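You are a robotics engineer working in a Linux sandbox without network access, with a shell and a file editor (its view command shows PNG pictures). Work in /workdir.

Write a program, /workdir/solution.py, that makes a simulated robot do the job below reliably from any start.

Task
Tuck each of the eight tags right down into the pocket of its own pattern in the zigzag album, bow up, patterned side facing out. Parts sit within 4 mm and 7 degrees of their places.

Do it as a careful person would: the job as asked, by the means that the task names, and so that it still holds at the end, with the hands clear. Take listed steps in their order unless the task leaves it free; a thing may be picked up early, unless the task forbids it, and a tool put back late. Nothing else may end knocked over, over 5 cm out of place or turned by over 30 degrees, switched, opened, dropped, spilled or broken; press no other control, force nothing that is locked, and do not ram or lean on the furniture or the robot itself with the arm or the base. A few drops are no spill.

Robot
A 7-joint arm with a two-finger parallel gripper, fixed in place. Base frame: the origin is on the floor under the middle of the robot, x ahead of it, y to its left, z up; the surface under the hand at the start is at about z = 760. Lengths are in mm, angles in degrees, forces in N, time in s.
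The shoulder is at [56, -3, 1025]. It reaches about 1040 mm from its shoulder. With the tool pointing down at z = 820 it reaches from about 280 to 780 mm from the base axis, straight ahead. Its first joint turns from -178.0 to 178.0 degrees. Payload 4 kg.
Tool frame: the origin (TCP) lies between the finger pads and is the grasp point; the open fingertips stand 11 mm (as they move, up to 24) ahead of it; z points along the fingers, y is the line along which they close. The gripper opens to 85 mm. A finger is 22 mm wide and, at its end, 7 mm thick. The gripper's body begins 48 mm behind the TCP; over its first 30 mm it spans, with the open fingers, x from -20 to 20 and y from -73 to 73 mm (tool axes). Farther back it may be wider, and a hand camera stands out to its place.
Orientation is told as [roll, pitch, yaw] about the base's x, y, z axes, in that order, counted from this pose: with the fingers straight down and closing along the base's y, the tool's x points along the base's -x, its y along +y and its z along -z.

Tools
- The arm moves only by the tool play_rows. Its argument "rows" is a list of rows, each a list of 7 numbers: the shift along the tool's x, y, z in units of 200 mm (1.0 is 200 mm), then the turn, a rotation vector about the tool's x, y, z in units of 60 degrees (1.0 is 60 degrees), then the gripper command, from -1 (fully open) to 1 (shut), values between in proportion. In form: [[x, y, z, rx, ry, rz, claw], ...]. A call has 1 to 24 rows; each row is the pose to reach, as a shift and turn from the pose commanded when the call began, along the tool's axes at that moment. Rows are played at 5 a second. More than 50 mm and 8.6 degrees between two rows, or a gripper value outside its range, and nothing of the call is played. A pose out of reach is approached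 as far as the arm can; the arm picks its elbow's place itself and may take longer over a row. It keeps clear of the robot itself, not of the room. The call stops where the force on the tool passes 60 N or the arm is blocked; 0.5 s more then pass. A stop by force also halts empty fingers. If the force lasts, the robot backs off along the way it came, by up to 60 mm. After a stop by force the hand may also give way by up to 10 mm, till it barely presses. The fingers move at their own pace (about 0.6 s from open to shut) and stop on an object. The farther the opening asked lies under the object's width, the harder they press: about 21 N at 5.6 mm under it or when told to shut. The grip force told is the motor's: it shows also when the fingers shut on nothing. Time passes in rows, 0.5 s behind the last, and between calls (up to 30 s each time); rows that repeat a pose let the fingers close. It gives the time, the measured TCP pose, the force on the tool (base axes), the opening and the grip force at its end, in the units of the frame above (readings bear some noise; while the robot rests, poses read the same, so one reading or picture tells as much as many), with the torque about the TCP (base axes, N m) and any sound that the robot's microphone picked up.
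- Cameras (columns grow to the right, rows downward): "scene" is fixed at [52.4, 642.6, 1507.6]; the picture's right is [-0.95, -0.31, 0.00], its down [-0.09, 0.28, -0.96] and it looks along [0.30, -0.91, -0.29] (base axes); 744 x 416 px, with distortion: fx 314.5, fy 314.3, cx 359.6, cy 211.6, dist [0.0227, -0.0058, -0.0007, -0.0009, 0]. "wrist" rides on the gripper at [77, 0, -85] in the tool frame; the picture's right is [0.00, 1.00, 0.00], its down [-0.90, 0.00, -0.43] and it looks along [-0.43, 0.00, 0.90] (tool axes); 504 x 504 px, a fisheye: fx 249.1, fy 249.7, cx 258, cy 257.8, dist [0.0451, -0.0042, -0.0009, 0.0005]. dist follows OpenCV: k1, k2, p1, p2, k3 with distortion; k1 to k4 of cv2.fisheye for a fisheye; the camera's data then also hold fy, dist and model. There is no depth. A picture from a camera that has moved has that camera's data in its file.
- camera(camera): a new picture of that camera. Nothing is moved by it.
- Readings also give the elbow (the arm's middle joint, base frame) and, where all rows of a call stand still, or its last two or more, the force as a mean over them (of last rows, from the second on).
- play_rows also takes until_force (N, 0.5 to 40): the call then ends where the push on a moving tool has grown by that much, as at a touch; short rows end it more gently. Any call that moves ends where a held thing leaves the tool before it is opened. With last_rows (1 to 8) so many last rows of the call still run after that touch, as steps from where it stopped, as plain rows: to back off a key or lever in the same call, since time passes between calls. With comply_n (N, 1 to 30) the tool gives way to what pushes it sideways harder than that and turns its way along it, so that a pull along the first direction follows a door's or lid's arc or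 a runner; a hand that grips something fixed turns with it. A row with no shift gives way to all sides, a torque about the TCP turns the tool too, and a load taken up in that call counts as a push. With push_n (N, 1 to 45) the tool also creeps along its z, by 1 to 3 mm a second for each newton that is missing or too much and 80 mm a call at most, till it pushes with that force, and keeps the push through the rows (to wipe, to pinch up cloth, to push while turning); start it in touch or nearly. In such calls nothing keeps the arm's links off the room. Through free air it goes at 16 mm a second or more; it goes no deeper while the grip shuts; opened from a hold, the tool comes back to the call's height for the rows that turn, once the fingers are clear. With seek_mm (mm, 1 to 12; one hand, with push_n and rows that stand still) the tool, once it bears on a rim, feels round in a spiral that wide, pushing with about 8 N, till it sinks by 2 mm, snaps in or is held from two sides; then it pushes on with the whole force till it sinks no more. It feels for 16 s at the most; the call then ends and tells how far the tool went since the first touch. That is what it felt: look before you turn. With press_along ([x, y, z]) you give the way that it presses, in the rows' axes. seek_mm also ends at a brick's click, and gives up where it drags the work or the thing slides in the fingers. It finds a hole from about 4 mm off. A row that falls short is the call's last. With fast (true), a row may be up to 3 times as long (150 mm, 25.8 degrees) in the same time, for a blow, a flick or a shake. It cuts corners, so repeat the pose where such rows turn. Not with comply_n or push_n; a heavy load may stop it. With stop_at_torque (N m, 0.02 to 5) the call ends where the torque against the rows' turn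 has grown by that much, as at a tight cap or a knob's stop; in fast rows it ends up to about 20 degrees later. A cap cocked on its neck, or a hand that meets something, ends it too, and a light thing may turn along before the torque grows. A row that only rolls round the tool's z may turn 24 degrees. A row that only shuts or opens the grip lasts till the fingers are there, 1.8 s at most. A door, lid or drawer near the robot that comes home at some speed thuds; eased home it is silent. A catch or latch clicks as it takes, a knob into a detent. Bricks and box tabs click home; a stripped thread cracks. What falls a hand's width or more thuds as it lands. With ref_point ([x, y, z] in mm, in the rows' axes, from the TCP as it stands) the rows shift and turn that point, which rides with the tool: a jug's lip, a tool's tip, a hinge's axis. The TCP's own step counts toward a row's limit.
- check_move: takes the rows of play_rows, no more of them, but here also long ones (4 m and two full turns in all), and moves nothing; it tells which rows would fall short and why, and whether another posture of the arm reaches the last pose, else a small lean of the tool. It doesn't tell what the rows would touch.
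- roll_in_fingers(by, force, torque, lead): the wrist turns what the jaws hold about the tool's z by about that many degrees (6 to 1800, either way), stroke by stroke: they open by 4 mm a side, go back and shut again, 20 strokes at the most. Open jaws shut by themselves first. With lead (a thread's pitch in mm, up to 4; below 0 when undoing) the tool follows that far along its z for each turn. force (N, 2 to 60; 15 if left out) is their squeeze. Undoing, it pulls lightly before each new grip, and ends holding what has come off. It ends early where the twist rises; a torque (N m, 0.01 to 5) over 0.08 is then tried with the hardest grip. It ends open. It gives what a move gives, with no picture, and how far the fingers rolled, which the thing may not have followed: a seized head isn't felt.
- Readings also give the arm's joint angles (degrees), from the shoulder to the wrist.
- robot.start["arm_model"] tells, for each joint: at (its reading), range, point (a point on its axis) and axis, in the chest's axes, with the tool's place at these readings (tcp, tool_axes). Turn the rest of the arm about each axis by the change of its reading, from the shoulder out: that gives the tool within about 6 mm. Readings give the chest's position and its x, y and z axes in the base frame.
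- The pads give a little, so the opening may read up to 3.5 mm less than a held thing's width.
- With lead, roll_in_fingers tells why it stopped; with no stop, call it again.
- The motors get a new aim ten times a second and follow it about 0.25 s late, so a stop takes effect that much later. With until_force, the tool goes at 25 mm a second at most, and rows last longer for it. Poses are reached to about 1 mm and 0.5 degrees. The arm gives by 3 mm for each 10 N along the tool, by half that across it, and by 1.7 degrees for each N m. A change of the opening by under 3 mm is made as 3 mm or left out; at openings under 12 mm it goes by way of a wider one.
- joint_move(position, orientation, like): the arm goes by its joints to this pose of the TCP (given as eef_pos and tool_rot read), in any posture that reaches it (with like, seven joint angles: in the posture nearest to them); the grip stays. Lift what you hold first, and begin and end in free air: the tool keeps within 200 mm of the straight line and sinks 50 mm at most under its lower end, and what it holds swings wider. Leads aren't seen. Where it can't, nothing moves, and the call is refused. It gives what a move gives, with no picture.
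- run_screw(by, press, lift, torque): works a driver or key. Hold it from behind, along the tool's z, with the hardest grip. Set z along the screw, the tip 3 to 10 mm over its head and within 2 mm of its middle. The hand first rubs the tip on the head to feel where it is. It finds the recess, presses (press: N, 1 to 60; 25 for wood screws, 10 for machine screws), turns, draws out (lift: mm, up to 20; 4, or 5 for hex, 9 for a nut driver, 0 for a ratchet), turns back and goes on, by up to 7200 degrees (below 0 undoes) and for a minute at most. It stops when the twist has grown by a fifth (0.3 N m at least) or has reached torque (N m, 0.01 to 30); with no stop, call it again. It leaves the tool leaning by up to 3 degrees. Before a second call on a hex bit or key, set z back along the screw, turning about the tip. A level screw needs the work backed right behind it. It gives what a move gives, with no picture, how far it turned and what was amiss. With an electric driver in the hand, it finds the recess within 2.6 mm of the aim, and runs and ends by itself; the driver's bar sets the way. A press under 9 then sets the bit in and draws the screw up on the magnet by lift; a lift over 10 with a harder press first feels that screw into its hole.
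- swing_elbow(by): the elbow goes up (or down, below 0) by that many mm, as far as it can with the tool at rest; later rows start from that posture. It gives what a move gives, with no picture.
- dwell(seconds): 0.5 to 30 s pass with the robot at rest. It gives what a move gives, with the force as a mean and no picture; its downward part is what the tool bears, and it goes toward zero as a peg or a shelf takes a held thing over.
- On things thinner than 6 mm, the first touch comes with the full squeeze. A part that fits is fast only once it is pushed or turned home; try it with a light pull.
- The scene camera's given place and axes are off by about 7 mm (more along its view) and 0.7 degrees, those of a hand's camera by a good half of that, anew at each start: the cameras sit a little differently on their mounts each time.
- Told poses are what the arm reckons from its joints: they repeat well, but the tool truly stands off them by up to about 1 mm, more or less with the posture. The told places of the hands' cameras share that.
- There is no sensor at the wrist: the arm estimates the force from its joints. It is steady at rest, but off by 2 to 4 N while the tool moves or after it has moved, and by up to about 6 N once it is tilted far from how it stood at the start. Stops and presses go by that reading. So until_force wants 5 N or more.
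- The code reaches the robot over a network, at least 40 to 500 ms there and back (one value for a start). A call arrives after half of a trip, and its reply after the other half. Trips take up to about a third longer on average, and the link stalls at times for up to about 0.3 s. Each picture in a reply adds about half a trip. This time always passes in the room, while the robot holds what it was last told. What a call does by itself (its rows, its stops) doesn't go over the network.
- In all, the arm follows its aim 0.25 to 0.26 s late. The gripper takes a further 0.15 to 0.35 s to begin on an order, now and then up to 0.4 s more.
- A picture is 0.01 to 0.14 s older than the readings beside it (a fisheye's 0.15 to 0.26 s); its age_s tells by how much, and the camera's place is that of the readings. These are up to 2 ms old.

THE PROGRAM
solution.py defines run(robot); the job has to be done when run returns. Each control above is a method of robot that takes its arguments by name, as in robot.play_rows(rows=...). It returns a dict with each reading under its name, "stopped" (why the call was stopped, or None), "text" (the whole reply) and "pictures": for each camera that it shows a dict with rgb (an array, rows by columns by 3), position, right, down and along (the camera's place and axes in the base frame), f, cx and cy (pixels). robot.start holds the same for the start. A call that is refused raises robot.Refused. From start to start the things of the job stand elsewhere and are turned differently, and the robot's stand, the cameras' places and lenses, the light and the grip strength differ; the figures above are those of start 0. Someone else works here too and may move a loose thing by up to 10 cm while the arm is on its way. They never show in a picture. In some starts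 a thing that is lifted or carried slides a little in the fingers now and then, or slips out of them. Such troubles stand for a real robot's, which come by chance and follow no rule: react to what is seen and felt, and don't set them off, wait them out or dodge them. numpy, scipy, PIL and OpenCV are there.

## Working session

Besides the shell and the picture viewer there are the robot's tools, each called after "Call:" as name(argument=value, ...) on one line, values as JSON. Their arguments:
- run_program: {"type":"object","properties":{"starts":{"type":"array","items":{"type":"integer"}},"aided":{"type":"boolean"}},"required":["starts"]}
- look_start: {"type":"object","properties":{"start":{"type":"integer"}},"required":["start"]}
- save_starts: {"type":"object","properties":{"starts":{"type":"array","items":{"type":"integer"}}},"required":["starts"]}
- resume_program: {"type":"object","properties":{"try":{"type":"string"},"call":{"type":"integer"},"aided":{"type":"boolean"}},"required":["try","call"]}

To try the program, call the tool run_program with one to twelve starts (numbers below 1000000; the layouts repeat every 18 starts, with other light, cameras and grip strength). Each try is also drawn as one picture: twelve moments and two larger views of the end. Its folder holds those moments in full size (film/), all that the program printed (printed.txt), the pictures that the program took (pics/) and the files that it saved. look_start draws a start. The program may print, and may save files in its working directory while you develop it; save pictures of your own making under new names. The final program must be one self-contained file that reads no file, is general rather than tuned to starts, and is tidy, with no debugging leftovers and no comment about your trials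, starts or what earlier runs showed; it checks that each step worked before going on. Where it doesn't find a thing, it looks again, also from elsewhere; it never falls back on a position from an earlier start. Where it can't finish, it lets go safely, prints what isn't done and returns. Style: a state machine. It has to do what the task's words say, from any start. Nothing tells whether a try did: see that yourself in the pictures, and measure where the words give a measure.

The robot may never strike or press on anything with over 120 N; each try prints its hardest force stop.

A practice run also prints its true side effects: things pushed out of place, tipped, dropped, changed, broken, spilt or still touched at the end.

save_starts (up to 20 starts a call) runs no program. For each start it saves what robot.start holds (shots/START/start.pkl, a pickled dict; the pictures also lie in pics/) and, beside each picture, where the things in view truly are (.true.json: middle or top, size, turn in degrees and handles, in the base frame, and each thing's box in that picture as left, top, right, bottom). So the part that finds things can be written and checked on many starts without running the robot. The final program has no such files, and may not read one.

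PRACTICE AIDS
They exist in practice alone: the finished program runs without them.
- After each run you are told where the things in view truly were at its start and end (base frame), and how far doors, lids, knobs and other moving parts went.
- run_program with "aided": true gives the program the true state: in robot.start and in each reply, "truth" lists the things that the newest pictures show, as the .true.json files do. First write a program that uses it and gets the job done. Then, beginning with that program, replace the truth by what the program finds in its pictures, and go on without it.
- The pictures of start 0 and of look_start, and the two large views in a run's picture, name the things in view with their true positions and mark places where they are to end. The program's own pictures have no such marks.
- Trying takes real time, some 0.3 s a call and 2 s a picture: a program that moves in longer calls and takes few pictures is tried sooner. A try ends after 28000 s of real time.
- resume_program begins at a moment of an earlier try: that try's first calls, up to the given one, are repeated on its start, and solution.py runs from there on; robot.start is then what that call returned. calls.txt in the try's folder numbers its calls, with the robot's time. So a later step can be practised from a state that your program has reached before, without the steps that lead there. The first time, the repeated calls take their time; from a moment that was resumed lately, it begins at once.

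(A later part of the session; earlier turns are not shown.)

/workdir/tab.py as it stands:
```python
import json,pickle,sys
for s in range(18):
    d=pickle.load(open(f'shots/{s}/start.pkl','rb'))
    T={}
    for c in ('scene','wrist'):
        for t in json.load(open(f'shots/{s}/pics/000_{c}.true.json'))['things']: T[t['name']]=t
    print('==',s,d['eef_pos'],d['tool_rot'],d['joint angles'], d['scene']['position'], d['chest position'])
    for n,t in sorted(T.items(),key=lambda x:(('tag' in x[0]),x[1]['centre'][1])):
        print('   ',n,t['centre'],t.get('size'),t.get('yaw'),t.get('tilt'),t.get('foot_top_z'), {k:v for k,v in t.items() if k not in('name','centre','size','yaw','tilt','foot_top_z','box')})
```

View /workdir/v/a.png

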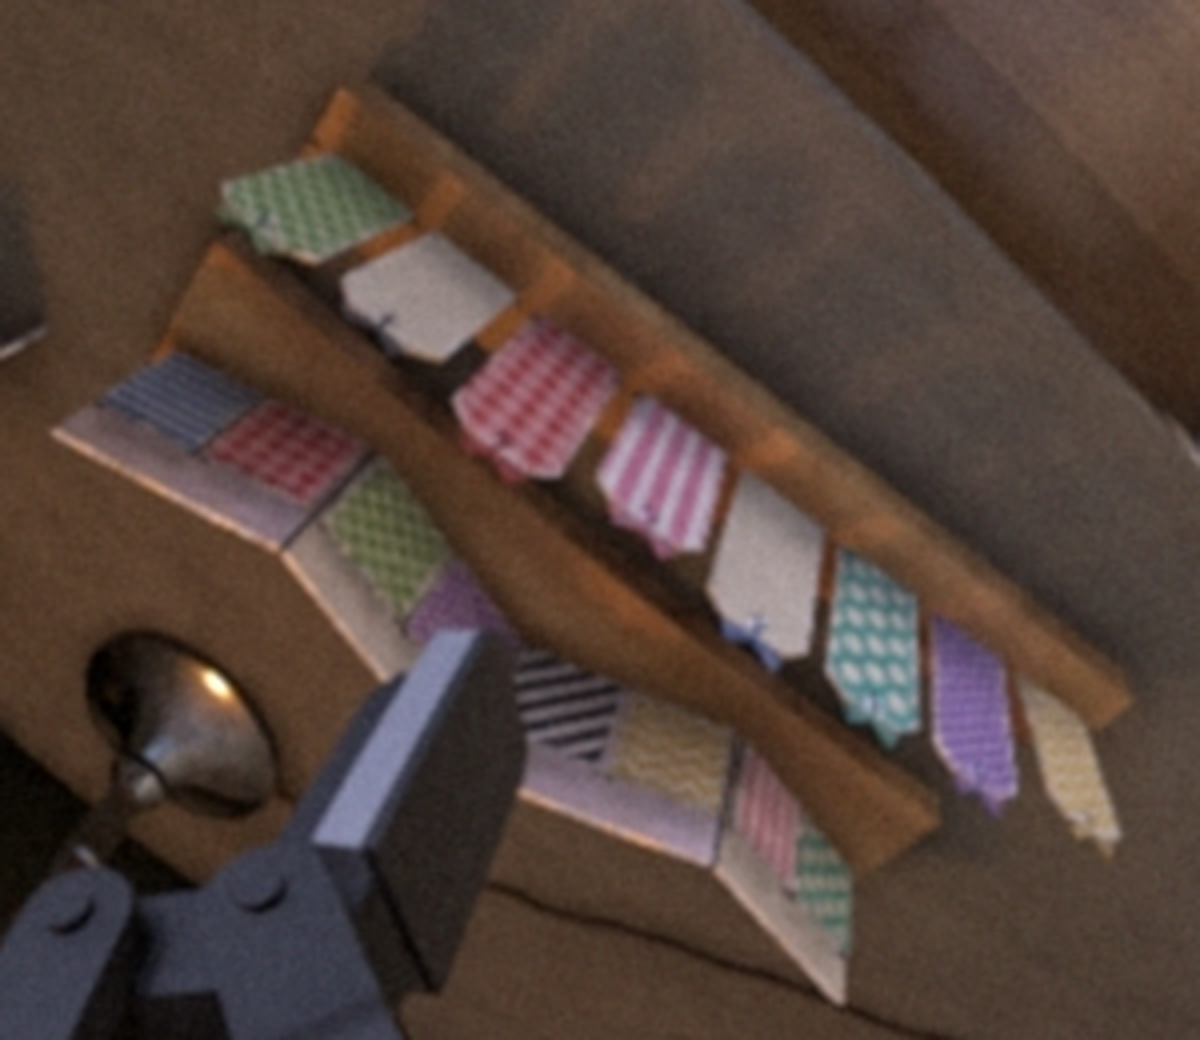

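View /workdir/v/b.png

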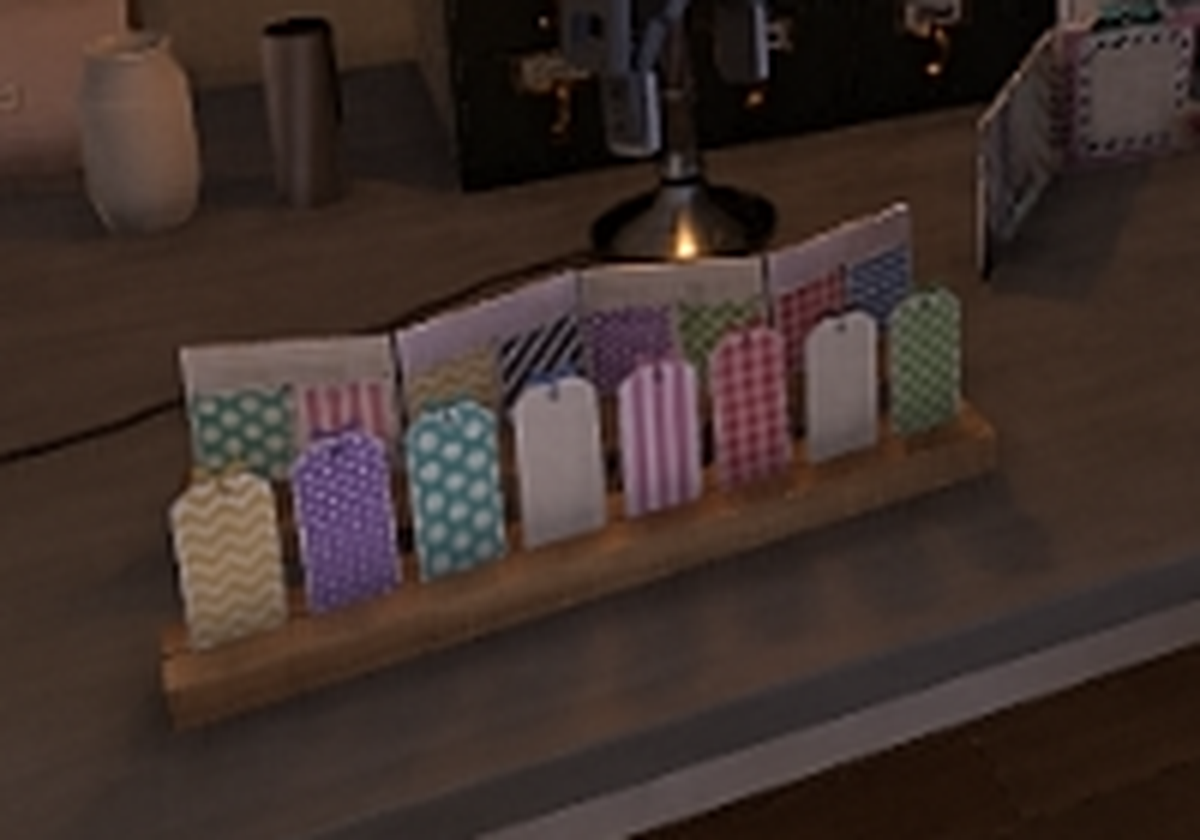

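```bash
cd /workdir; sed -i "s/d\['scene'\]/d['pictures']['scene']/" tab.py; python3 tab.py | cut -c1-220
```

```text
== 0 [294.2, -320.7, 1105.7] [-0.1, 0.0, 0.0] [-53.7, 11.4, 0.4, 82.6, 0.0, 86.0, -125.8] [  52.4  642.6 1507.6] [0.1, 0.2, 1024.8]
    album cover [460.0, -604.0, 822.0] None None None None {'handles': [[451.0, -511.0, 865.0]], 'moves': 'turns', 'axis': [0.0, 0.0, -1.0], 'pivot': [465.0, -706.0, 822.0], 'now': 139.3, 'shut_open': [0.0, 194.0]}
    slotted batten [459.0, -89.0, 773.0] [430.0, 50.0, 26.0] -133.0 0 [760.0, 786.0] {}
    green pocket tag [332.0, -220.0, 822.0] [42.0, 2.0, 113.0] -133.0 3 [766.0, 879.0] {}
    black pocket tag [368.0, -182.0, 822.0] [42.0, 2.0, 113.0] 47.0 3 [766.0, 879.0] {}
    red pocket tag [407.0, -148.0, 822.0] [42.0, 2.0, 113.0] -133.0 3 [766.0, 879.0] {}
    pink pocket tag [439.0, -106.0, 822.0] [42.0, 2.0, 113.0] -133.0 3 [766.0, 879.0] {}
    blue pocket tag [479.0, -72.0, 822.0] [42.0, 2.0, 113.0] 47.0 3 [766.0, 879.0] {}
    teal pocket tag [514.0, -34.0, 822.0] [42.0, 2.0, 113.0] -133.0 3 [766.0, 879.0] {}
    purple pocket tag [550.0, 4.0, 822.0] [42.0, 2.0, 113.0] -133.0 3 [766.0, 879.0] {}
    yellow pocket tag [582.0, 45.0, 822.0] [42.0, 2.0, 113.0] -133.0 3 [766.0, 879.0] {}
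== 1 [455.8, 12.4, 1064.6] [0.0, 0.0, 0.1] [57.3, 33.4, 93.3, 91.1, -33.3, 90.9, -143.9] [  52.6  642.6 1347.9] [0.1, 0.1, 1024.9]
    pocket album [633.0, -138.0, 812.0] [440.0, 85.0, 104.0] -135.0 0 [760.0, 864.0] {}
    slotted batten [553.0, -43.0, 773.0] [430.0, 50.0, 26.0] -131.0 0 [760.0, 786.0] {}
    green pocket tag [431.0, -178.0, 822.0] [42.0, 2.0, 113.0] -131.0 3 [766.0, 879.0] {}
    black pocket tag [465.0, -139.0, 822.0] [42.0, 2.0, 113.0] 49.0 3 [766.0, 879.0] {}
    red pocket tag [503.0, -103.0, 822.0] [42.0, 2.0, 113.0] -131.0 3 [766.0, 879.0] {}
    pink pocket tag [534.0, -61.0, 822.0] [42.0, 2.0, 113.0] -131.0 3 [766.0, 879.0] {}
    blue pocket tag [572.0, -25.0, 822.0] [42.0, 2.0, 113.0] 49.0 3 [766.0, 879.0] {}
    teal pocket tag [606.0, 14.0, 822.0] [42.0, 2.0, 113.0] -131.0 3 [766.0, 879.0] {}
    purple pocket tag [641.0, 53.0, 822.0] [42.0, 2.0, 113.0] -131.0 3 [766.0, 879.0] {}
    yellow pocket tag [671.0, 96.0, 822.0] [42.0, 2.0, 113.0] -131.0 3 [766.0, 879.0] {}
== 2 [467.6, -277.1, 1045.1] [0.1, -0.1, -0.1] [-16.8, 26.9, 29.3, 74.2, -13.0, 82.2, -134.9] [ 397.4  643.8 1345.4] [0.0, 0.0, 1024.7]
    scrapbook album [519.0, -676.0, 822.0] [204.0, 55.0, 125.0] -135.0 0 [760.0, 885.0] {}
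    album cover [566.0, -497.0, 822.0] None None None None {'handles': [[557.0, -405.0, 865.0]], 'moves': 'turns', 'axis': [0.0, 0.0, -1.0], 'pivot': [571.0, -600.0, 822.0], 'now': 139.3, 'shut_open': [0.0, 194.0]}
    lamp button [756.0, -412.0, 789.0] None None None None {'handles': [[756.0, -412.0, 795.0]], 'moves': 'slides', 'axis': [0.0, 0.0, -1.0], 'now': -0.0, 'shut_open': [0.0, 4.0]}
    metal table lamp [802.0, -400.0, 1081.0] [140.0, 140.0, 643.0] -135.0 0 [760.0, 1403.0] {}
    lamp shade [802.0, -400.0, 1289.0] None None None None {'moves': 'turns', 'axis': [0.0, 0.0, 1.0], 'pivot': [802.0, -400.0, 1372.0], 'now': 0.0, 'shut_open': [0.0, 360.0]}
    pocket album [704.0, -138.0, 812.0] [440.0, 85.0, 104.0] -135.0 0 [760.0, 864.0] {}
    slotted batten [633.0, -52.0, 773.0] [430.0, 50.0, 26.0] -137.0 0 [760.0, 786.0] {}
    dotted tag [525.0, -641.0, 840.0] [70.0, 3.0, 129.0] -135.0 0 [776.0, 904.0] {}
    green pocket tag [499.0, -174.0, 822.0] [42.0, 2.0, 113.0] -137.0 3 [766.0, 879.0] {}
    black pocket tag [537.0, -138.0, 822.0] [42.0, 2.0, 113.0] 43.0 3 [766.0, 879.0] {}
    red pocket tag [578.0, -107.0, 822.0] [42.0, 2.0, 113.0] -137.0 3 [766.0, 879.0] {}
    pink pocket tag [613.0, -67.0, 822.0] [42.0, 2.0, 113.0] -137.0 3 [766.0, 879.0] {}
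    blue pocket tag [654.0, -36.0, 822.0] [42.0, 2.0, 113.0] 43.0 3 [766.0, 879.0] {}
    teal pocket tag [692.0, 0.0, 822.0] [42.0, 2.0, 113.0] -137.0 3 [766.0, 879.0] {}
    purple pocket tag [730.0, 35.0, 822.0] [42.0, 2.0, 113.0] -137.0 3 [766.0, 879.0] {}
    yellow pocket tag [764.0, 75.0, 822.0] [42.0, 2.0, 113.0] -137.0 3 [766.0, 879.0] {}
== 3 [327.1, -363.6, 1067.0] [0.0, 0.0, 0.1] [-40.4, 19.6, 19.8, 79.4, -6.6, 82.1, -120.0] [ 405.7  644.4 1348.2] [-0.1, 0.1, 1024.7]
    journal card [381.0, -733.0, 848.0] [78.0, 1.0, 84.0] -131.0 0 [806.0, 890.0] {}
    scrapbook album [412.0, -712.0, 822.0] [204.0, 55.0, 125.0] -135.0 0 [760.0, 885.0] {}
    teal page [402.0, -710.0, 823.0] None None None None {'handles': [[342.0, -779.0, 836.0]], 'moves': 'turns', 'axis': [0.0, 0.0, -1.0], 'pivot': [465.0, -635.0, 822.0], 'now': 6.8, 'shut_open': [0.0, 182.0]}
    pink page [399.0, -698.0, 820.0] None None None None {'handles': [[331.0, -768.0, 865.0]], 'moves': 'turns', 'axis': [0.0, 0.0, -1.0], 'pivot': [465.0, -635.0, 822.0], 'now': 10.6, 'shut_open': [0.0, 186.0]}
    album cover [460.0, -533.0, 822.0] None None None None {'handles': [[451.0, -440.0, 865.0]], 'moves': 'turns', 'axis': [0.0, 0.0, -1.0], 'pivot': [465.0, -635.0, 822.0], 'now': 139.3, 'shut_open': [0.0, 194.0]}
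    metal table lamp [696.0, -435.0, 1081.0] [140.0, 140.0, 643.0] -135.0 0 [760.0, 1403.0] {}
    slotted batten [510.0, -117.0, 773.0] [430.0, 50.0, 26.0] -138.0 0 [760.0, 786.0] {}
    dotted tag [419.0, -676.0, 840.0] [70.0, 3.0, 129.0] -135.0 0 [776.0, 904.0] {}
    green pocket tag [372.0, -236.0, 822.0] [42.0, 2.0, 113.0] -138.0 3 [766.0, 879.0] {}
    black pocket tag [411.0, -202.0, 822.0] [42.0, 2.0, 113.0] 42.0 3 [766.0, 879.0] {}
    red pocket tag [453.0, -171.0, 822.0] [42.0, 2.0, 113.0] -138.0 3 [766.0, 879.0] {}
    pink pocket tag [489.0, -133.0, 822.0] [42.0, 2.0, 113.0] -138.0 3 [766.0, 879.0] {}
    blue pocket tag [531.0, -102.0, 822.0] [42.0, 2.0, 113.0] 42.0 3 [766.0, 879.0] {}
    teal pocket tag [570.0, -67.0, 822.0] [42.0, 2.0, 113.0] -138.0 3 [766.0, 879.0] {}
    purple pocket tag [609.0, -33.0, 822.0] [42.0, 2.0, 113.0] -138.0 3 [766.0, 879.0] {}
    yellow pocket tag [644.0, 5.0, 822.0] [42.0, 2.0, 113.0] -138.0 3 [766.0, 879.0] {}
== 4 [225.9, -301.0, 1108.2] [0.0, 0.0, 0.0] [-60.3, 4.1, 1.2, 90.8, -0.1, 85.1, -118.5] [  52.4  643.4 1345.8] [0.1, -0.1, 1024.9]
    green pocket tag [468.0, -249.0, 822.0] [42.0, 2.0, 113.0] -137.0 3 [766.0, 879.0] {}
    black pocket tag [506.0, -213.0, 822.0] [42.0, 2.0, 113.0] 43.0 3 [766.0, 879.0] {}
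    red pocket tag [548.0, -181.0, 822.0] [42.0, 2.0, 113.0] -137.0 3 [766.0, 879.0] {}
    pink pocket tag [582.0, -142.0, 822.0] [42.0, 2.0, 113.0] -137.0 3 [766.0, 879.0] {}
    blue pocket tag [624.0, -110.0, 822.0] [42.0, 2.0, 113.0] 43.0 3 [766.0, 879.0] {}
    teal pocket tag [661.0, -75.0, 822.0] [42.0, 2.0, 113.0] -137.0 3 [766.0, 879.0] {}
    purple pocket tag [699.0, -39.0, 822.0] [42.0, 2.0, 113.0] -137.0 3 [766.0, 879.0] {}
    yellow pocket tag [734.0, 0.0, 822.0] [42.0, 2.0, 113.0] -137.0 3 [766.0, 879.0] {}
== 5 [455.2, -62.7, 1095.0] [-0.1, 0.0, 0.2] [9.9, 12.2, 24.4, 84.5, -5.0, 84.5, -165.2] [  49.9  644.6 1503.8] [-0.1, -0.2, 1024.9]
    metal table lamp [661.0, -400.0, 1081.0] [140.0, 140.0, 643.0] -135.0 0 [760.0, 1403.0] {}
    lamp shade [661.0, -400.0, 1289.0] None None None None {'moves': 'turns', 'axis': [0.0, 0.0, 1.0], 'pivot': [661.0, -400.0, 1372.0], 'now': 0.0, 'shut_open': [0.0, 360.0]}
    pocket album [562.0, -138.0, 812.0] [440.0, 85.0, 104.0] -135.0 0 [760.0, 864.0] {}
    slotted batten [450.0, -54.0, 773.0] [430.0, 50.0, 26.0] -135.0 0 [760.0, 786.0] {}
    green pocket tag [320.0, -182.0, 822.0] [42.0, 2.0, 113.0] -135.0 3 [766.0, 879.0] {}
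    black pocket tag [357.0, -145.0, 822.0] [42.0, 2.0, 113.0] 45.0 3 [766.0, 879.0] {}
    red pocket tag [397.0, -111.0, 822.0] [42.0, 2.0, 113.0] -135.0 3 [766.0, 879.0] {}
    pink pocket tag [430.0, -71.0, 822.0] [42.0, 2.0, 113.0] -135.0 3 [766.0, 879.0] {}
    blue pocket tag [470.0, -37.0, 822.0] [42.0, 2.0, 113.0] 45.0 3 [766.0, 879.0] {}
    teal pocket tag [506.0, 0.0, 822.0] [42.0, 2.0, 113.0] -135.0 3 [766.0, 879.0] {}
    purple pocket tag [543.0, 37.0, 822.0] [42.0, 2.0, 113.0] -135.0 3 [766.0, 879.0] {}
    yellow pocket tag [576.0, 78.0, 822.0] [42.0, 2.0, 113.0] -135.0 3 [766.0, 879.0] {}
== 6 [457.7, 45.0, 1100.9] [0.0, 0.0, 0.0] [-42.0, 35.0, -88.3, 81.3, 35.3, 96.1, 138.4] [  52.6  492.7 1347.5] [0.0, 0.1, 1024.6]
    slotted batten [486.0, -160.0, 773.0] [430.0, 50.0, 26.0] -132.0 0 [760.0, 786.0] {}
    green pocket tag [363.0, -294.0, 822.0] [42.0, 2.0, 113.0] -132.0 3 [766.0, 879.0] {}
    black pocket tag [398.0, -255.0, 822.0] [42.0, 2.0, 113.0] 48.0 3 [766.0, 879.0] {}
    red pocket tag [436.0, -220.0, 822.0] [42.0, 2.0, 113.0] -132.0 3 [766.0, 879.0] {}
    pink pocket tag [467.0, -178.0, 822.0] [42.0, 2.0, 113.0] -132.0 3 [766.0, 879.0] {}
    blue pocket tag [506.0, -142.0, 822.0] [42.0, 2.0, 113.0] 48.0 3 [766.0, 879.0] {}
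    teal pocket tag [540.0, -104.0, 822.0] [42.0, 2.0, 113.0] -132.0 3 [766.0, 879.0] {}
    purple pocket tag [575.0, -65.0, 822.0] [42.0, 2.0, 113.0] -132.0 3 [766.0, 879.0] {}
    yellow pocket tag [606.0, -23.0, 822.0] [42.0, 2.0, 113.0] -132.0 3 [766.0, 879.0] {}
== 7 [505.6, 86.5, 1055.6] [0.0, 0.0, -0.2] [-25.6, 32.5, -63.9, 78.6, 29.0, 86.3, 143.5] [  55.2  644.1 1346.2] [0.1, 0.0, 1025.0]
    pocket album [668.0, -102.0, 812.0] [440.0, 85.0, 104.0] -135.0 0 [760.0, 864.0] {}
    slotted batten [549.0, 0.0, 773.0] [430.0, 50.0, 26.0] -137.0 0 [760.0, 786.0] {}
    green pocket tag [414.0, -122.0, 822.0] [42.0, 2.0, 113.0] -137.0 3 [766.0, 879.0] {}
    black pocket tag [452.0, -87.0, 822.0] [42.0, 2.0, 113.0] 43.0 3 [766.0, 879.0] {}
    red pocket tag [494.0, -55.0, 822.0] [42.0, 2.0, 113.0] -137.0 3 [766.0, 879.0] {}
    pink pocket tag [528.0, -16.0, 822.0] [42.0, 2.0, 113.0] -137.0 3 [766.0, 879.0] {}
    blue pocket tag [570.0, 16.0, 822.0] [42.0, 2.0, 113.0] 43.0 3 [766.0, 879.0] {}
    teal pocket tag [608.0, 51.0, 822.0] [42.0, 2.0, 113.0] -137.0 3 [766.0, 879.0] {}
    purple pocket tag [646.0, 87.0, 822.0] [42.0, 2.0, 113.0] -137.0 3 [766.0, 879.0] {}
    yellow pocket tag [681.0, 126.0, 822.0] [42.0, 2.0, 113.0] -137.0 3 [766.0, 879.0] {}
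== 8 [459.0, 33.4, 1023.5] [0.1, -0.1, 0.0] [130.8, -41.1, 87.7, 96.2, 41.2, 86.8, 133.4] [  56.3  649.1 1344.9] [0.2, -0.0, 1024.8]
    pocket album [668.0, -173.0, 812.0] [440.0, 85.0, 104.0] -135.0 0 [760.0, 864.0] {}
    slotted batten [522.0, -74.0, 773.0] [430.0, 50.0, 26.0] -142.0 0 [760.0, 786.0] {}
    green pocket tag [378.0, -185.0, 822.0] [42.0, 2.0, 113.0] -142.0 3 [766.0, 879.0] {}
    black pocket tag [419.0, -153.0, 822.0] [42.0, 2.0, 113.0] 38.0 3 [766.0, 879.0] {}
    red pocket tag [463.0, -124.0, 822.0] [42.0, 2.0, 113.0] -142.0 3 [766.0, 879.0] {}
    pink pocket tag [500.0, -88.0, 822.0] [42.0, 2.0, 113.0] -142.0 3 [766.0, 879.0] {}
    blue pocket tag [544.0, -60.0, 822.0] [42.0, 2.0, 113.0] 38.0 3 [766.0, 879.0] {}
    teal pocket tag [585.0, -27.0, 822.0] [42.0, 2.0, 113.0] -142.0 3 [766.0, 879.0] {}
    purple pocket tag [626.0, 5.0, 822.0] [42.0, 2.0, 113.0] -142.0 3 [766.0, 879.0] {}
    yellow pocket tag [663.0, 41.0, 822.0] [42.0, 2.0, 113.0] -142.0 3 [766.0, 879.0] {}
== 9 [480.8, -254.0, 1030.1] [-0.1, -0.1, 0.0] [-11.0, 27.5, 33.2, 76.9, -14.9, 79.8, -136.1] [  56.   494.7 1348.5] [0.0, -0.3, 1024.7]
    album cover [425.0, -498.0, 822.0] None None None None {'handles': [[415.0, -405.0, 865.0]], 'moves': 'turns', 'axis': [0.0, 0.0, -1.0], 'pivot': [430.0, -600.0, 822.0], 'now': 139.3, 'shut_open': [0.0, 194.0]}
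    lamp button [615.0, -412.0, 789.0] None None None None {'handles': [[615.0, -412.0, 795.0]], 'moves': 'slides', 'axis': [0.0, 0.0, -1.0], 'now': -0.0, 'shut_open': [0.0, 4.0]}
    metal table lamp [661.0, -400.0, 1081.0] [140.0, 140.0, 643.0] -135.0 0 [760.0, 1403.0] {}
    lamp shade [661.0, -400.0, 1289.0] None None None None {'moves': 'turns', 'axis': [0.0, 0.0, 1.0], 'pivot': [661.0, -400.0, 1372.0], 'now': 0.0, 'shut_open': [0.0, 360.0]}
    pocket album [562.0, -138.0, 812.0] [440.0, 85.0, 104.0] -135.0 0 [760.0, 864.0] {}
    slotted batten [458.0, -54.0, 773.0] [430.0, 50.0, 26.0] -128.0 0 [760.0, 786.0] {}
    dotted tag [383.0, -641.0, 840.0] [70.0, 3.0, 129.0] -135.0 0 [776.0, 904.0] {}
    green pocket tag [345.0, -196.0, 822.0] [42.0, 2.0, 113.0] -128.0 3 [766.0, 879.0] {}
    black pocket tag [376.0, -155.0, 822.0] [42.0, 2.0, 113.0] 52.0 3 [766.0, 879.0] {}
    red pocket tag [412.0, -117.0, 822.0] [42.0, 2.0, 113.0] -128.0 3 [766.0, 879.0] {}
    pink pocket tag [440.0, -73.0, 822.0] [42.0, 2.0, 113.0] -128.0 3 [766.0, 879.0] {}
    blue pocket tag [476.0, -35.0, 822.0] [42.0, 2.0, 113.0] 52.0 3 [766.0, 879.0] {}
    teal pocket tag [508.0, 6.0, 822.0] [42.0, 2.0, 113.0] -128.0 3 [766.0, 879.0] {}
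    purple pocket tag [540.0, 47.0, 822.0] [42.0, 2.0, 113.0] -128.0 3 [766.0, 879.0] {}
    yellow pocket tag [568.0, 91.0, 822.0] [42.0, 2.0, 113.0] -128.0 3 [766.0, 879.0] {}
== 10 [438.0, 140.0, 1092.6] [0.0, 0.0, 0.0] [-23.5, 23.9, -66.4, 82.3, 21.9, 87.8, 138.1] [ 403.  -645.1 1504.2] [0.0, -0.1, 1024.8]
    slotted batten [545.0, -108.0, 773.0] [430.0, 50.0, 26.0] -140.0 0 [760.0, 786.0] {}
    green pocket tag [403.0, -222.0, 822.0] [42.0, 2.0, 113.0] -140.0 3 [766.0, 879.0] {}
    black pocket tag [443.0, -189.0, 822.0] [42.0, 2.0, 113.0] 40.0 3 [766.0, 879.0] {}
    red pocket tag [486.0, -160.0, 822.0] [42.0, 2.0, 113.0] -140.0 3 [766.0, 879.0] {}
    pink pocket tag [523.0, -123.0, 822.0] [42.0, 2.0, 113.0] -140.0 3 [766.0, 879.0] {}
    blue pocket tag [566.0, -94.0, 822.0] [42.0, 2.0, 113.0] 40.0 3 [766.0, 879.0] {}
    teal pocket tag [606.0, -60.0, 822.0] [42.0, 2.0, 113.0] -140.0 3 [766.0, 879.0] {}
    purple pocket tag [646.0, -27.0, 822.0] [42.0, 2.0, 113.0] -140.0 3 [766.0, 879.0] {}
    yellow pocket tag [683.0, 10.0, 822.0] [42.0, 2.0, 113.0] -140.0 3 [766.0, 879.0] {}
== 11 [453.4, 76.2, 1059.2] [0.0, 0.0, 0.0] [-33.1, 24.3, -65.0, 87.9, 22.2, 81.9, 146.9] [ 226.   649.4 1504.5] [-0.1, 0.1, 1024.7]
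    pocket album [633.0, -138.0, 812.0] [440.0, 85.0, 104.0] -135.0 0 [760.0, 864.0] {}
    slotted batten [519.0, -12.0, 773.0] [430.0, 50.0, 26.0] -126.0 0 [760.0, 786.0] {}
    green pocket tag [409.0, -157.0, 822.0] [42.0, 2.0, 113.0] -126.0 3 [766.0, 879.0] {}
    black pocket tag [440.0, -115.0, 822.0] [42.0, 2.0, 113.0] 54.0 3 [766.0, 879.0] {}
    red pocket tag [475.0, -76.0, 822.0] [42.0, 2.0, 113.0] -126.0 3 [766.0, 879.0] {}
    pink pocket tag [501.0, -31.0, 822.0] [42.0, 2.0, 113.0] -126.0 3 [766.0, 879.0] {}
    blue pocket tag [536.0, 7.0, 822.0] [42.0, 2.0, 113.0] 54.0 3 [766.0, 879.0] {}
    teal pocket tag [567.0, 49.0, 822.0] [42.0, 2.0, 113.0] -126.0 3 [766.0, 879.0] {}
    purple pocket tag [598.0, 91.0, 822.0] [42.0, 2.0, 113.0] -126.0 3 [766.0, 879.0] {}
    yellow pocket tag [625.0, 136.0, 822.0] [42.0, 2.0, 113.0] -126.0 3 [766.0, 879.0] {}
== 12 [460.3, 2.7, 1097.0] [0.0, -0.1, 0.0] [-48.2, 35.8, -89.3, 82.0, 36.1, 96.0, 143.5] [ 224.6  494.  1506.9] [-0.0, -0.1, 1025.0]
    pocket album [633.0, -138.0, 812.0] [440.0, 85.0, 104.0] -135.0 0 [760.0, 864.0] {}
    slotted batten [506.0, -17.0, 773.0] [430.0, 50.0, 26.0] -128.0 0 [760.0, 786.0] {}
    green pocket tag [391.0, -158.0, 822.0] [42.0, 2.0, 113.0] -128.0 3 [766.0, 879.0] {}
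    black pocket tag [423.0, -118.0, 822.0] [42.0, 2.0, 113.0] 52.0 3 [766.0, 879.0] {}
    red pocket tag [459.0, -80.0, 822.0] [42.0, 2.0, 113.0] -128.0 3 [766.0, 879.0] {}
    pink pocket tag [488.0, -36.0, 822.0] [42.0, 2.0, 113.0] -128.0 3 [766.0, 879.0] {}
    blue pocket tag [524.0, 2.0, 822.0] [42.0, 2.0, 113.0] 52.0 3 [766.0, 879.0] {}
    teal pocket tag [556.0, 43.0, 822.0] [42.0, 2.0, 113.0] -128.0 3 [766.0, 879.0] {}
    purple pocket tag [588.0, 83.0, 822.0] [42.0, 2.0, 113.0] -128.0 3 [766.0, 879.0] {}
    yellow pocket tag [616.0, 127.0, 822.0] [42.0, 2.0, 113.0] -128.0 3 [766.0, 879.0] {}
== 13 [434.3, -283.9, 1062.4] [0.0, 0.0, 0.0] [-20.8, 22.8, 25.7, 76.4, -9.8, 83.0, -134.1] [ 220.2  494.1 1504.3] [-0.2, -0.1, 1024.8]
    album cover [496.0, -568.0, 822.0] None None None None {'handles': [[486.0, -476.0, 865.0]], 'moves': 'turns', 'axis': [0.0, 0.0, -1.0], 'pivot': [500.0, -670.0, 822.0], 'now': 139.3, 'shut_open': [0.0, 194.0]}
    metal table lamp [732.0, -470.0, 1081.0] [140.0, 140.0, 643.0] -135.0 0 [760.0, 1403.0] {}
    lamp shade [732.0, -470.0, 1289.0] None None None None {'moves': 'turns', 'axis': [0.0, 0.0, 1.0], 'pivot': [732.0, -470.0, 1372.0], 'now': 0.0, 'shut_open': [0.0, 360.0]}
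    pocket album [633.0, -208.0, 812.0] [440.0, 85.0, 104.0] -135.0 0 [760.0, 864.0] {}
    slotted batten [491.0, -60.0, 773.0] [430.0, 50.0, 26.0] -133.0 0 [760.0, 786.0] {}
    green pocket tag [365.0, -191.0, 822.0] [42.0, 2.0, 113.0] -133.0 3 [766.0, 879.0] {}
    black pocket tag [401.0, -153.0, 822.0] [42.0, 2.0, 113.0] 47.0 3 [766.0, 879.0] {}
    red pocket tag [440.0, -118.0, 822.0] [42.0, 2.0, 113.0] -133.0 3 [766.0, 879.0] {}
    pink pocket tag [472.0, -77.0, 822.0] [42.0, 2.0, 113.0] -133.0 3 [766.0, 879.0] {}
    blue pocket tag [511.0, -42.0, 822.0] [42.0, 2.0, 113.0] 47.0 3 [766.0, 879.0] {}
    teal pocket tag [547.0, -4.0, 822.0] [42.0, 2.0, 113.0] -133.0 3 [766.0, 879.0] {}
    purple pocket tag [582.0, 34.0, 822.0] [42.0, 2.0, 113.0] -133.0 3 [766.0, 879.0] {}
    yellow pocket tag [614.0, 75.0, 822.0] [42.0, 2.0, 113.0] -133.0 3 [766.0, 879.0] {}
== 14 [481.4, -251.9, 1045.8] [-0.1, 0.0, 0.0] [-10.7, 27.1, 33.7, 74.7, -14.7, 82.5, -136.6] [ 403.5  494.8 1344.7] [0.1, 0.0, 1024.7]
    scrapbook album [412.0, -641.0, 822.0] [204.0, 55.0, 125.0] -135.0 0 [760.0, 885.0] {}
    album cover [460.0, -462.0, 822.0] None None None None {'handles': [[451.0, -370.0, 865.0]], 'moves': 'turns', 'axis': [0.0, 0.0, -1.0], 'pivot': [465.0, -564.0, 822.0], 'now': 139.3, 'shut_open': [0.0, 194.0]}
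    lamp button [650.0, -376.0, 789.0] None None None None {'handles': [[650.0, -376.0, 795.0]], 'moves': 'slides', 'axis': [0.0, 0.0, -1.0], 'now': -0.0, 'shut_open': [0.0, 4.0]}
    metal table lamp [696.0, -364.0, 1081.0] [140.0, 140.0, 643.0] -135.0 0 [760.0, 1403.0] {}
    lamp shade [696.0, -364.0, 1289.0] None None None None {'moves': 'turns', 'axis': [0.0, 0.0, 1.0], 'pivot': [696.0, -364.0, 1372.0], 'now': 0.0, 'shut_open': [0.0, 360.0]}
    pocket album [598.0, -102.0, 812.0] [440.0, 85.0, 104.0] -135.0 0 [760.0, 864.0] {}
    slotted batten [481.0, 10.0, 773.0] [430.0, 50.0, 26.0] -132.0 0 [760.0, 786.0] {}
    dotted tag [419.0, -605.0, 840.0] [70.0, 3.0, 129.0] -135.0 0 [776.0, 904.0] {}
    green pocket tag [359.0, -124.0, 822.0] [42.0, 2.0, 113.0] -132.0 3 [766.0, 879.0] {}
    black pocket tag [393.0, -86.0, 822.0] [42.0, 2.0, 113.0] 48.0 3 [766.0, 879.0] {}
    red pocket tag [431.0, -50.0, 822.0] [42.0, 2.0, 113.0] -132.0 3 [766.0, 879.0] {}
    pink pocket tag [462.0, -8.0, 822.0] [42.0, 2.0, 113.0] -132.0 3 [766.0, 879.0] {}
    blue pocket tag [500.0, 28.0, 822.0] [42.0, 2.0, 113.0] 48.0 3 [766.0, 879.0] {}
    teal pocket tag [535.0, 67.0, 822.0] [42.0, 2.0, 113.0] -132.0 3 [766.0, 879.0] {}
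    purple pocket tag [569.0, 106.0, 822.0] [42.0, 2.0, 113.0] -132.0 3 [766.0, 879.0] {}
    yellow pocket tag [600.0, 148.0, 822.0] [42.0, 2.0, 113.0] -132.0 3 [766.0, 879.0] {}
== 15 [351.7, -279.9, 1076.9] [0.0, 0.0, 0.0] [-40.0, 12.8, 5.1, 86.2, -1.1, 81.1, -134.8] [  50.9  643.2 1505.6] [-0.0, -0.1, 1024.8]
    album cover [531.0, -604.0, 822.0] None None None None {'handles': [[521.0, -511.0, 865.0]], 'moves': 'turns', 'axis': [0.0, 0.0, -1.0], 'pivot': [536.0, -706.0, 822.0], 'now': 139.3, 'shut_open': [0.0, 194.0]}
    pocket album [668.0, -244.0, 812.0] [440.0, 85.0, 104.0] -135.0 0 [760.0, 864.0] {}
    slotted batten [569.0, -152.0, 773.0] [430.0, 50.0, 26.0] -129.0 0 [760.0, 786.0] {}
    green pocket tag [453.0, -292.0, 822.0] [42.0, 2.0, 113.0] -129.0 3 [766.0, 879.0] {}
    black pocket tag [486.0, -252.0, 822.0] [42.0, 2.0, 113.0] 51.0 3 [766.0, 879.0] {}
    red pocket tag [522.0, -214.0, 822.0] [42.0, 2.0, 113.0] -129.0 3 [766.0, 879.0] {}
    pink pocket tag [551.0, -171.0, 822.0] [42.0, 2.0, 113.0] -129.0 3 [766.0, 879.0] {}
    blue pocket tag [588.0, -133.0, 822.0] [42.0, 2.0, 113.0] 51.0 3 [766.0, 879.0] {}
    teal pocket tag [620.0, -93.0, 822.0] [42.0, 2.0, 113.0] -129.0 3 [766.0, 879.0] {}
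    purple pocket tag [653.0, -52.0, 822.0] [42.0, 2.0, 113.0] -129.0 3 [766.0, 879.0] {}
    yellow pocket tag [681.0, -9.0, 822.0] [42.0, 2.0, 113.0] -129.0 3 [766.0, 879.0] {}
== 16 [297.1, -351.1, 1019.4] [-0.1, 0.0, 0.1] [-55.1, 17.2, 1.3, 90.9, -0.4, 71.8, -123.4] [  57.4  646.9 1348.5] [-0.1, 0.0, 1024.6]
    scrapbook album [412.0, -712.0, 822.0] [204.0, 55.0, 125.0] -135.0 0 [760.0, 885.0] {}
    teal page [402.0, -710.0, 823.0] None None None None {'handles': [[342.0, -779.0, 836.0]], 'moves': 'turns', 'axis': [0.0, 0.0, -1.0], 'pivot': [465.0, -635.0, 822.0], 'now': 6.8, 'shut_open': [0.0, 182.0]}
    pink page [399.0, -698.0, 820.0] None None None None {'handles': [[331.0, -768.0, 865.0]], 'moves': 'turns', 'axis': [0.0, 0.0, -1.0], 'pivot': [465.0, -635.0, 822.0], 'now': 10.6, 'shut_open': [0.0, 186.0]}
    album cover [460.0, -533.0, 822.0] None None None None {'handles': [[451.0, -440.0, 865.0]], 'moves': 'turns', 'axis': [0.0, 0.0, -1.0], 'pivot': [465.0, -635.0, 822.0], 'now': 139.3, 'shut_open': [0.0, 194.0]}
    metal table lamp [696.0, -435.0, 1081.0] [140.0, 140.0, 643.0] -135.0 0 [760.0, 1403.0] {}
    pocket album [598.0, -173.0, 812.0] [440.0, 85.0, 104.0] -135.0 0 [760.0, 864.0] {}
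    slotted batten [465.0, -83.0, 773.0] [430.0, 50.0, 26.0] -139.0 0 [760.0, 786.0] {}
    dotted tag [419.0, -676.0, 840.0] [70.0, 3.0, 129.0] -135.0 0 [776.0, 904.0] {}
    green pocket tag [327.0, -201.0, 822.0] [42.0, 2.0, 113.0] -139.0 3 [766.0, 879.0] {}
    black pocket tag [366.0, -167.0, 822.0] [42.0, 2.0, 113.0] 41.0 3 [766.0, 879.0] {}
    red pocket tag [408.0, -136.0, 822.0] [42.0, 2.0, 113.0] -139.0 3 [766.0, 879.0] {}
    pink pocket tag [444.0, -98.0, 822.0] [42.0, 2.0, 113.0] -139.0 3 [766.0, 879.0] {}
    blue pocket tag [486.0, -68.0, 822.0] [42.0, 2.0, 113.0] 41.0 3 [766.0, 879.0] {}
    teal pocket tag [525.0, -33.0, 822.0] [42.0, 2.0, 113.0] -139.0 3 [766.0, 879.0] {}
    purple pocket tag [565.0, 1.0, 822.0] [42.0, 2.0, 113.0] -139.0 3 [766.0, 879.0] {}
    yellow pocket tag [600.0, 39.0, 822.0] [42.0, 2.0, 113.0] -139.0 3 [766.0, 879.0] {}
== 17 [405.2, 163.3, 1006.7] [0.1, 0.0, 0.0] [-9.0, 17.5, -44.3, 98.8, 12.9, 68.9, 141.3] [ 404.3 -496.1 1344.3] [0.2, 0.1, 1024.8]
    slotted batten [556.0, -107.0, 773.0] [430.0, 50.0, 26.0] -133.0 0 [760.0, 786.0] {}
    green pocket tag [428.0, -237.0, 822.0] [42.0, 2.0, 113.0] -133.0 3 [766.0, 879.0] {}
    black pocket tag [464.0, -200.0, 822.0] [42.0, 2.0, 113.0] 47.0 3 [766.0, 879.0] {}
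    red pocket tag [504.0, -166.0, 822.0] [42.0, 2.0, 113.0] -133.0 3 [766.0, 879.0] {}
    pink pocket tag [536.0, -124.0, 822.0] [42.0, 2.0, 113.0] -133.0 3 [766.0, 879.0] {}
    blue pocket tag [575.0, -90.0, 822.0] [42.0, 2.0, 113.0] 47.0 3 [766.0, 879.0] {}
    teal pocket tag [611.0, -52.0, 822.0] [42.0, 2.0, 113.0] -133.0 3 [766.0, 879.0] {}
    purple pocket tag [647.0, -15.0, 822.0] [42.0, 2.0, 113.0] -133.0 3 [766.0, 879.0] {}
    yellow pocket tag [679.0, 27.0, 822.0] [42.0, 2.0, 113.0] -133.0 3 [766.0, 879.0] {}
```

```bash
cd /workdir; python3 -c "
from PIL import Image
W=Image.new('RGB',(744*2,416*3))
for i,s in enumerate([2,6,10,14,15,17]):
    W.paste(Image.open(f'shots/{s}/pics/000_scene.png'),(744*(i%2),416*(i//2)))
W.save('v/a.png')
W=Image.new('RGB',(252*6,252*3))
for s in range(18):
    W.paste(Image.open(f'shots/{s}/pics/000_wrist.png').resize((252,252),Image.LANCZOS),(252*(s%6),252*(s//6)))
W.save('v/b.png')
"
```

```text
(no output)
```

View /workdir/v/a.png

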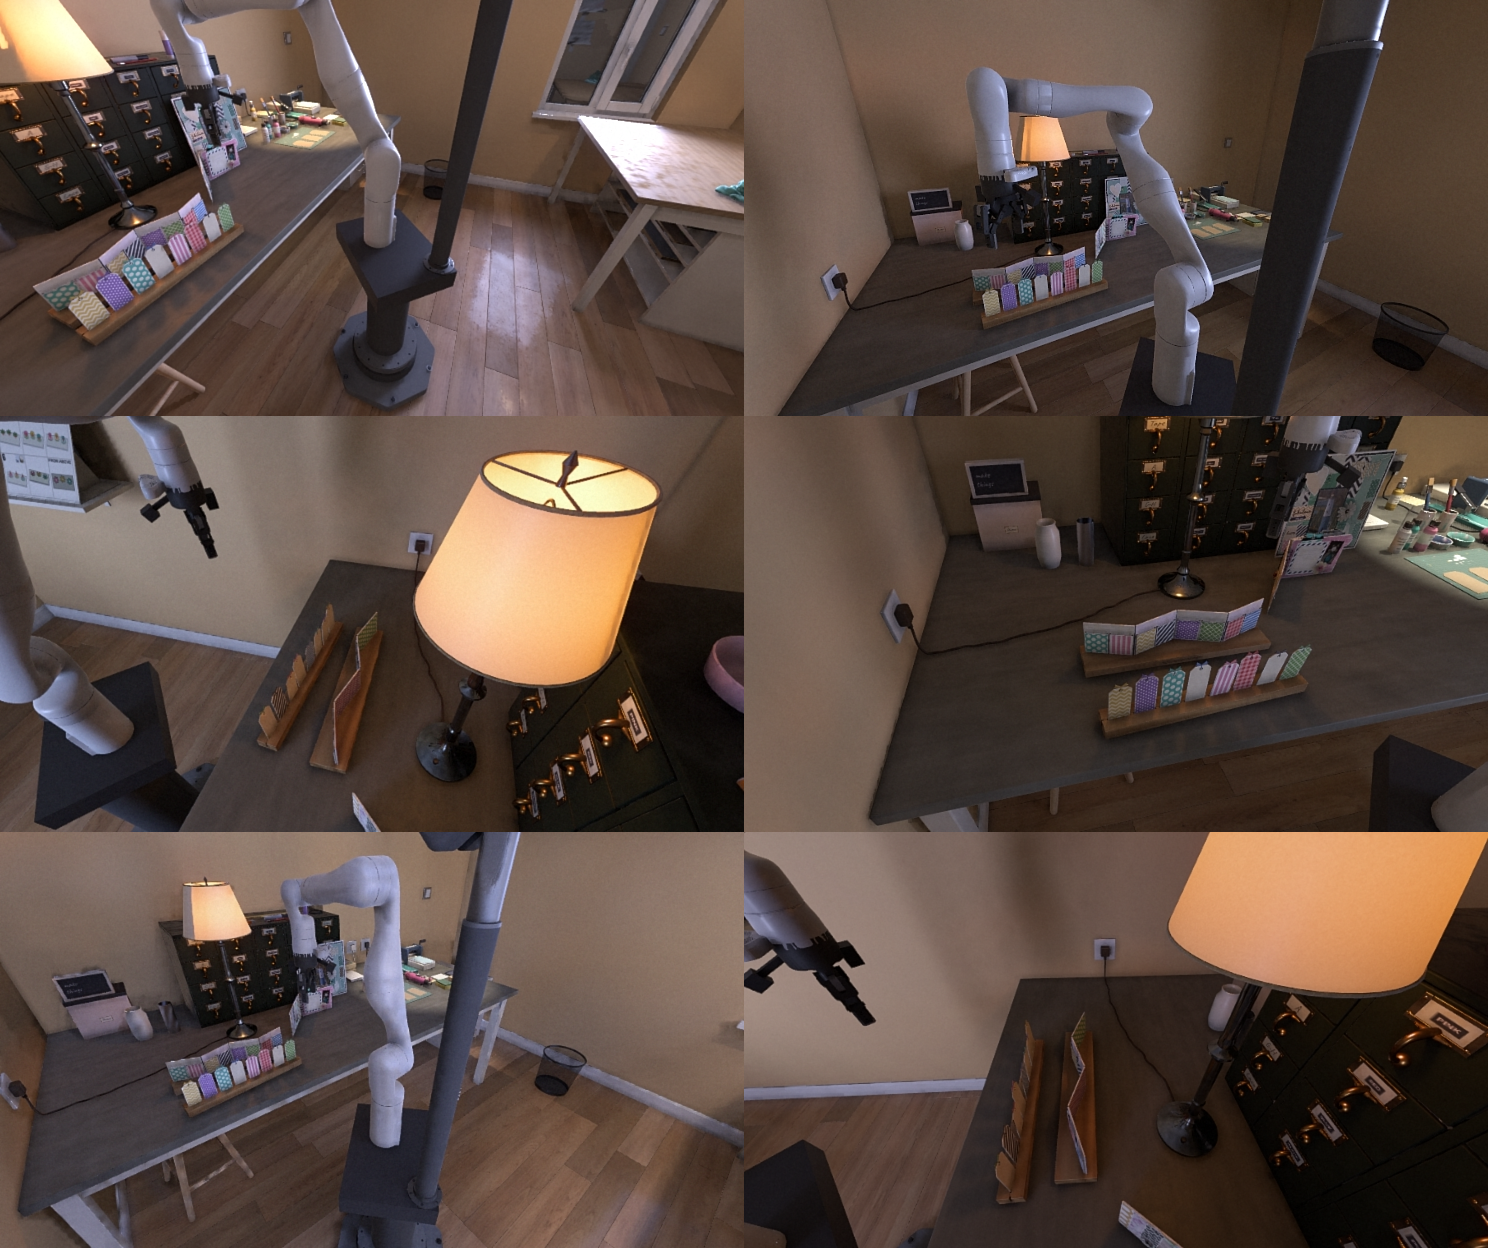

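View /workdir/v/b.png

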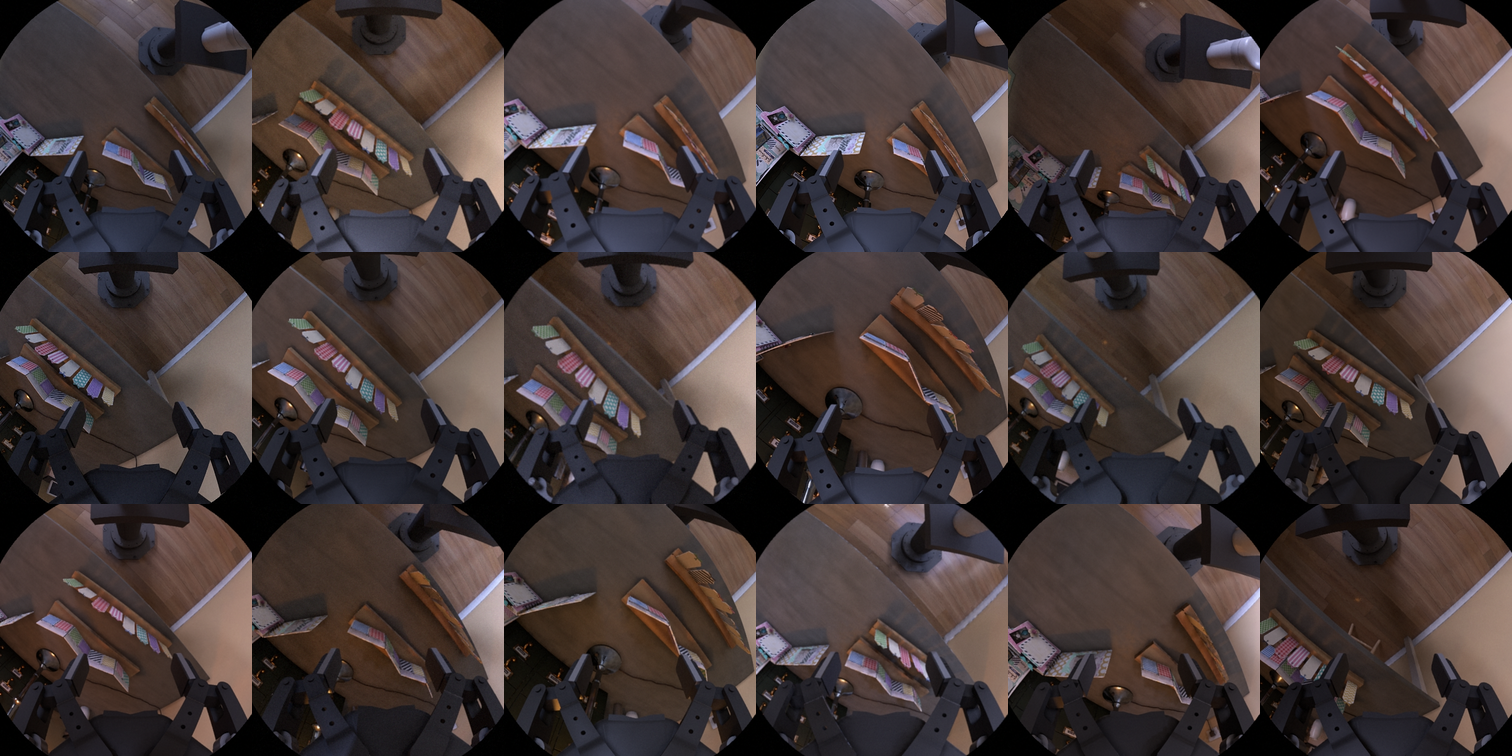

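```bash
cd /workdir; cat > explore_lib.py <<'E'
import pickle, time
import numpy as np
from scipy.spatial.transform import Rotation as Rot
R0 = np.diag([-1., 1., -1.])
def rot_of(rpy): return Rot.from_euler('xyz', rpy, degrees=True).as_matrix() @ R0
def rpy_of(R): return Rot.from_matrix(R @ R0).as_euler('xyz', degrees=True)
def Rz(a): return Rot.from_euler('z', a, degrees=True).as_matrix()
def Ry(a): return Rot.from_euler('y', a, degrees=True).as_matrix()
def Rx(a): return Rot.from_euler('x', a, degrees=True).as_matrix()
def tool(yaw, lean=0, roll=0): return Rz(yaw) @ R0 @ Ry(lean) @ Rx(roll)
class Arm:
    def __init__(s, robot):
        s.r = robot; s.last = robot.start; s.grip = -1.; s.log = []
    def pose(s): return np.array(s.last['eef_pos']), rot_of(s.last['tool_rot'])
    def go(s, p, R, grip=None, step=40., **kw):
        if grip is not None: s.grip = grip
        while True:
            p0, Ra = s.pose()
            d = Ra.T @ (np.array(p) - p0); w = Rot.from_matrix(Ra.T @ R).as_rotvec(degrees=True)
            n = int(max(1, np.ceil(np.linalg.norm(d) / step), np.ceil(np.linalg.norm(w) / 8)))
            m = min(n, 23)
            rows = [list(d * (i + 1) / n / 200) + list(w * (i + 1) / n / 60) + [s.grip] for i in range(m)]
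            rows.append(rows[-1])
            s.last = s.r.play_rows(rows=[[float(x) for x in r] for r in rows], **kw)
            if m == n or s.last['stopped']: break
        print('go', np.round(p, 1), s.last['eef_pos'], s.last['tool_rot'], s.last['joint angles'], s.last['stopped'], s.last['contact_force'], s.last['gripper_width'], list(s.last.get('pictures', {})))
        return s.last
    def snap(s, name, cam='wrist'):
        r = s.r.camera(camera=cam)
        s.log.append(dict(name=name, pic=r['pictures'][cam], pos=s.last['eef_pos'], rot=s.last['tool_rot'], truth=r.get('truth'), width=s.last['gripper_width']))
        pickle.dump(s.log, open('log.pkl', 'wb'))
        return r
E
cat explore_lib.py > solution.py; cat >> solution.py <<'E'
def run(robot):
    a = Arm(robot)
    T = {t['name']: t for t in robot.start['truth']}
    print(robot.start['truth'][0])
    A = np.array(T['pocket album']['centre']); A[2] = 0
    B = np.array(T['slotted batten']['centre']); B[2] = 0
    u = np.array([.7071, .7071, 0]); n = np.array([-.7071, .7071, 0]); z = np.array([0, 0, 1.])
    r = robot.joint_move(position=[450, -30, 1030], orientation=[0, 0, -45], like=[0, 15, 0, 90, 0, 75, 140])
    print(r['text']); a.last = r
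    r = a.snap('over'); print(r['text']); print(r.keys())
    for du in (-160, -55, 55, 160):
        a.go(A + u * du + n * 60 + z * 930, tool(-45, 0)); a.snap('front%d' % du)
    for du in (100, -100):
        a.go(B + u * du + n * 70 + z * 930, tool(-45, 0)); a.snap('tags%d' % du)
    a.go(A + z * 950 + n * 20, tool(-135, 0)); a.snap('s225')
    for du in (-210, -160, -105, -55, 0, 55):
        a.go(A + u * du + z * 900, tool(-135, 0)); a.snap('top%d' % du)
    a.go(A + u * 100 + z * 920, tool(-135, 20)); a.snap('lean')
    a.go(A + u * 30 + z * 940 + n * 20, tool(135, 0)); a.snap('back')
    a.go(B + u * 0 + z * 940 - n * 20, tool(135, 0)); a.snap('tagback')
    a.go(B + u * 0 + z * 940, tool(45, 0)); a.snap('tag45')
    a.go(B + u * 0 + z * 920, tool(45, 0), grip=1); a.snap('tag45shut')
E
```

```text
(no output)
```

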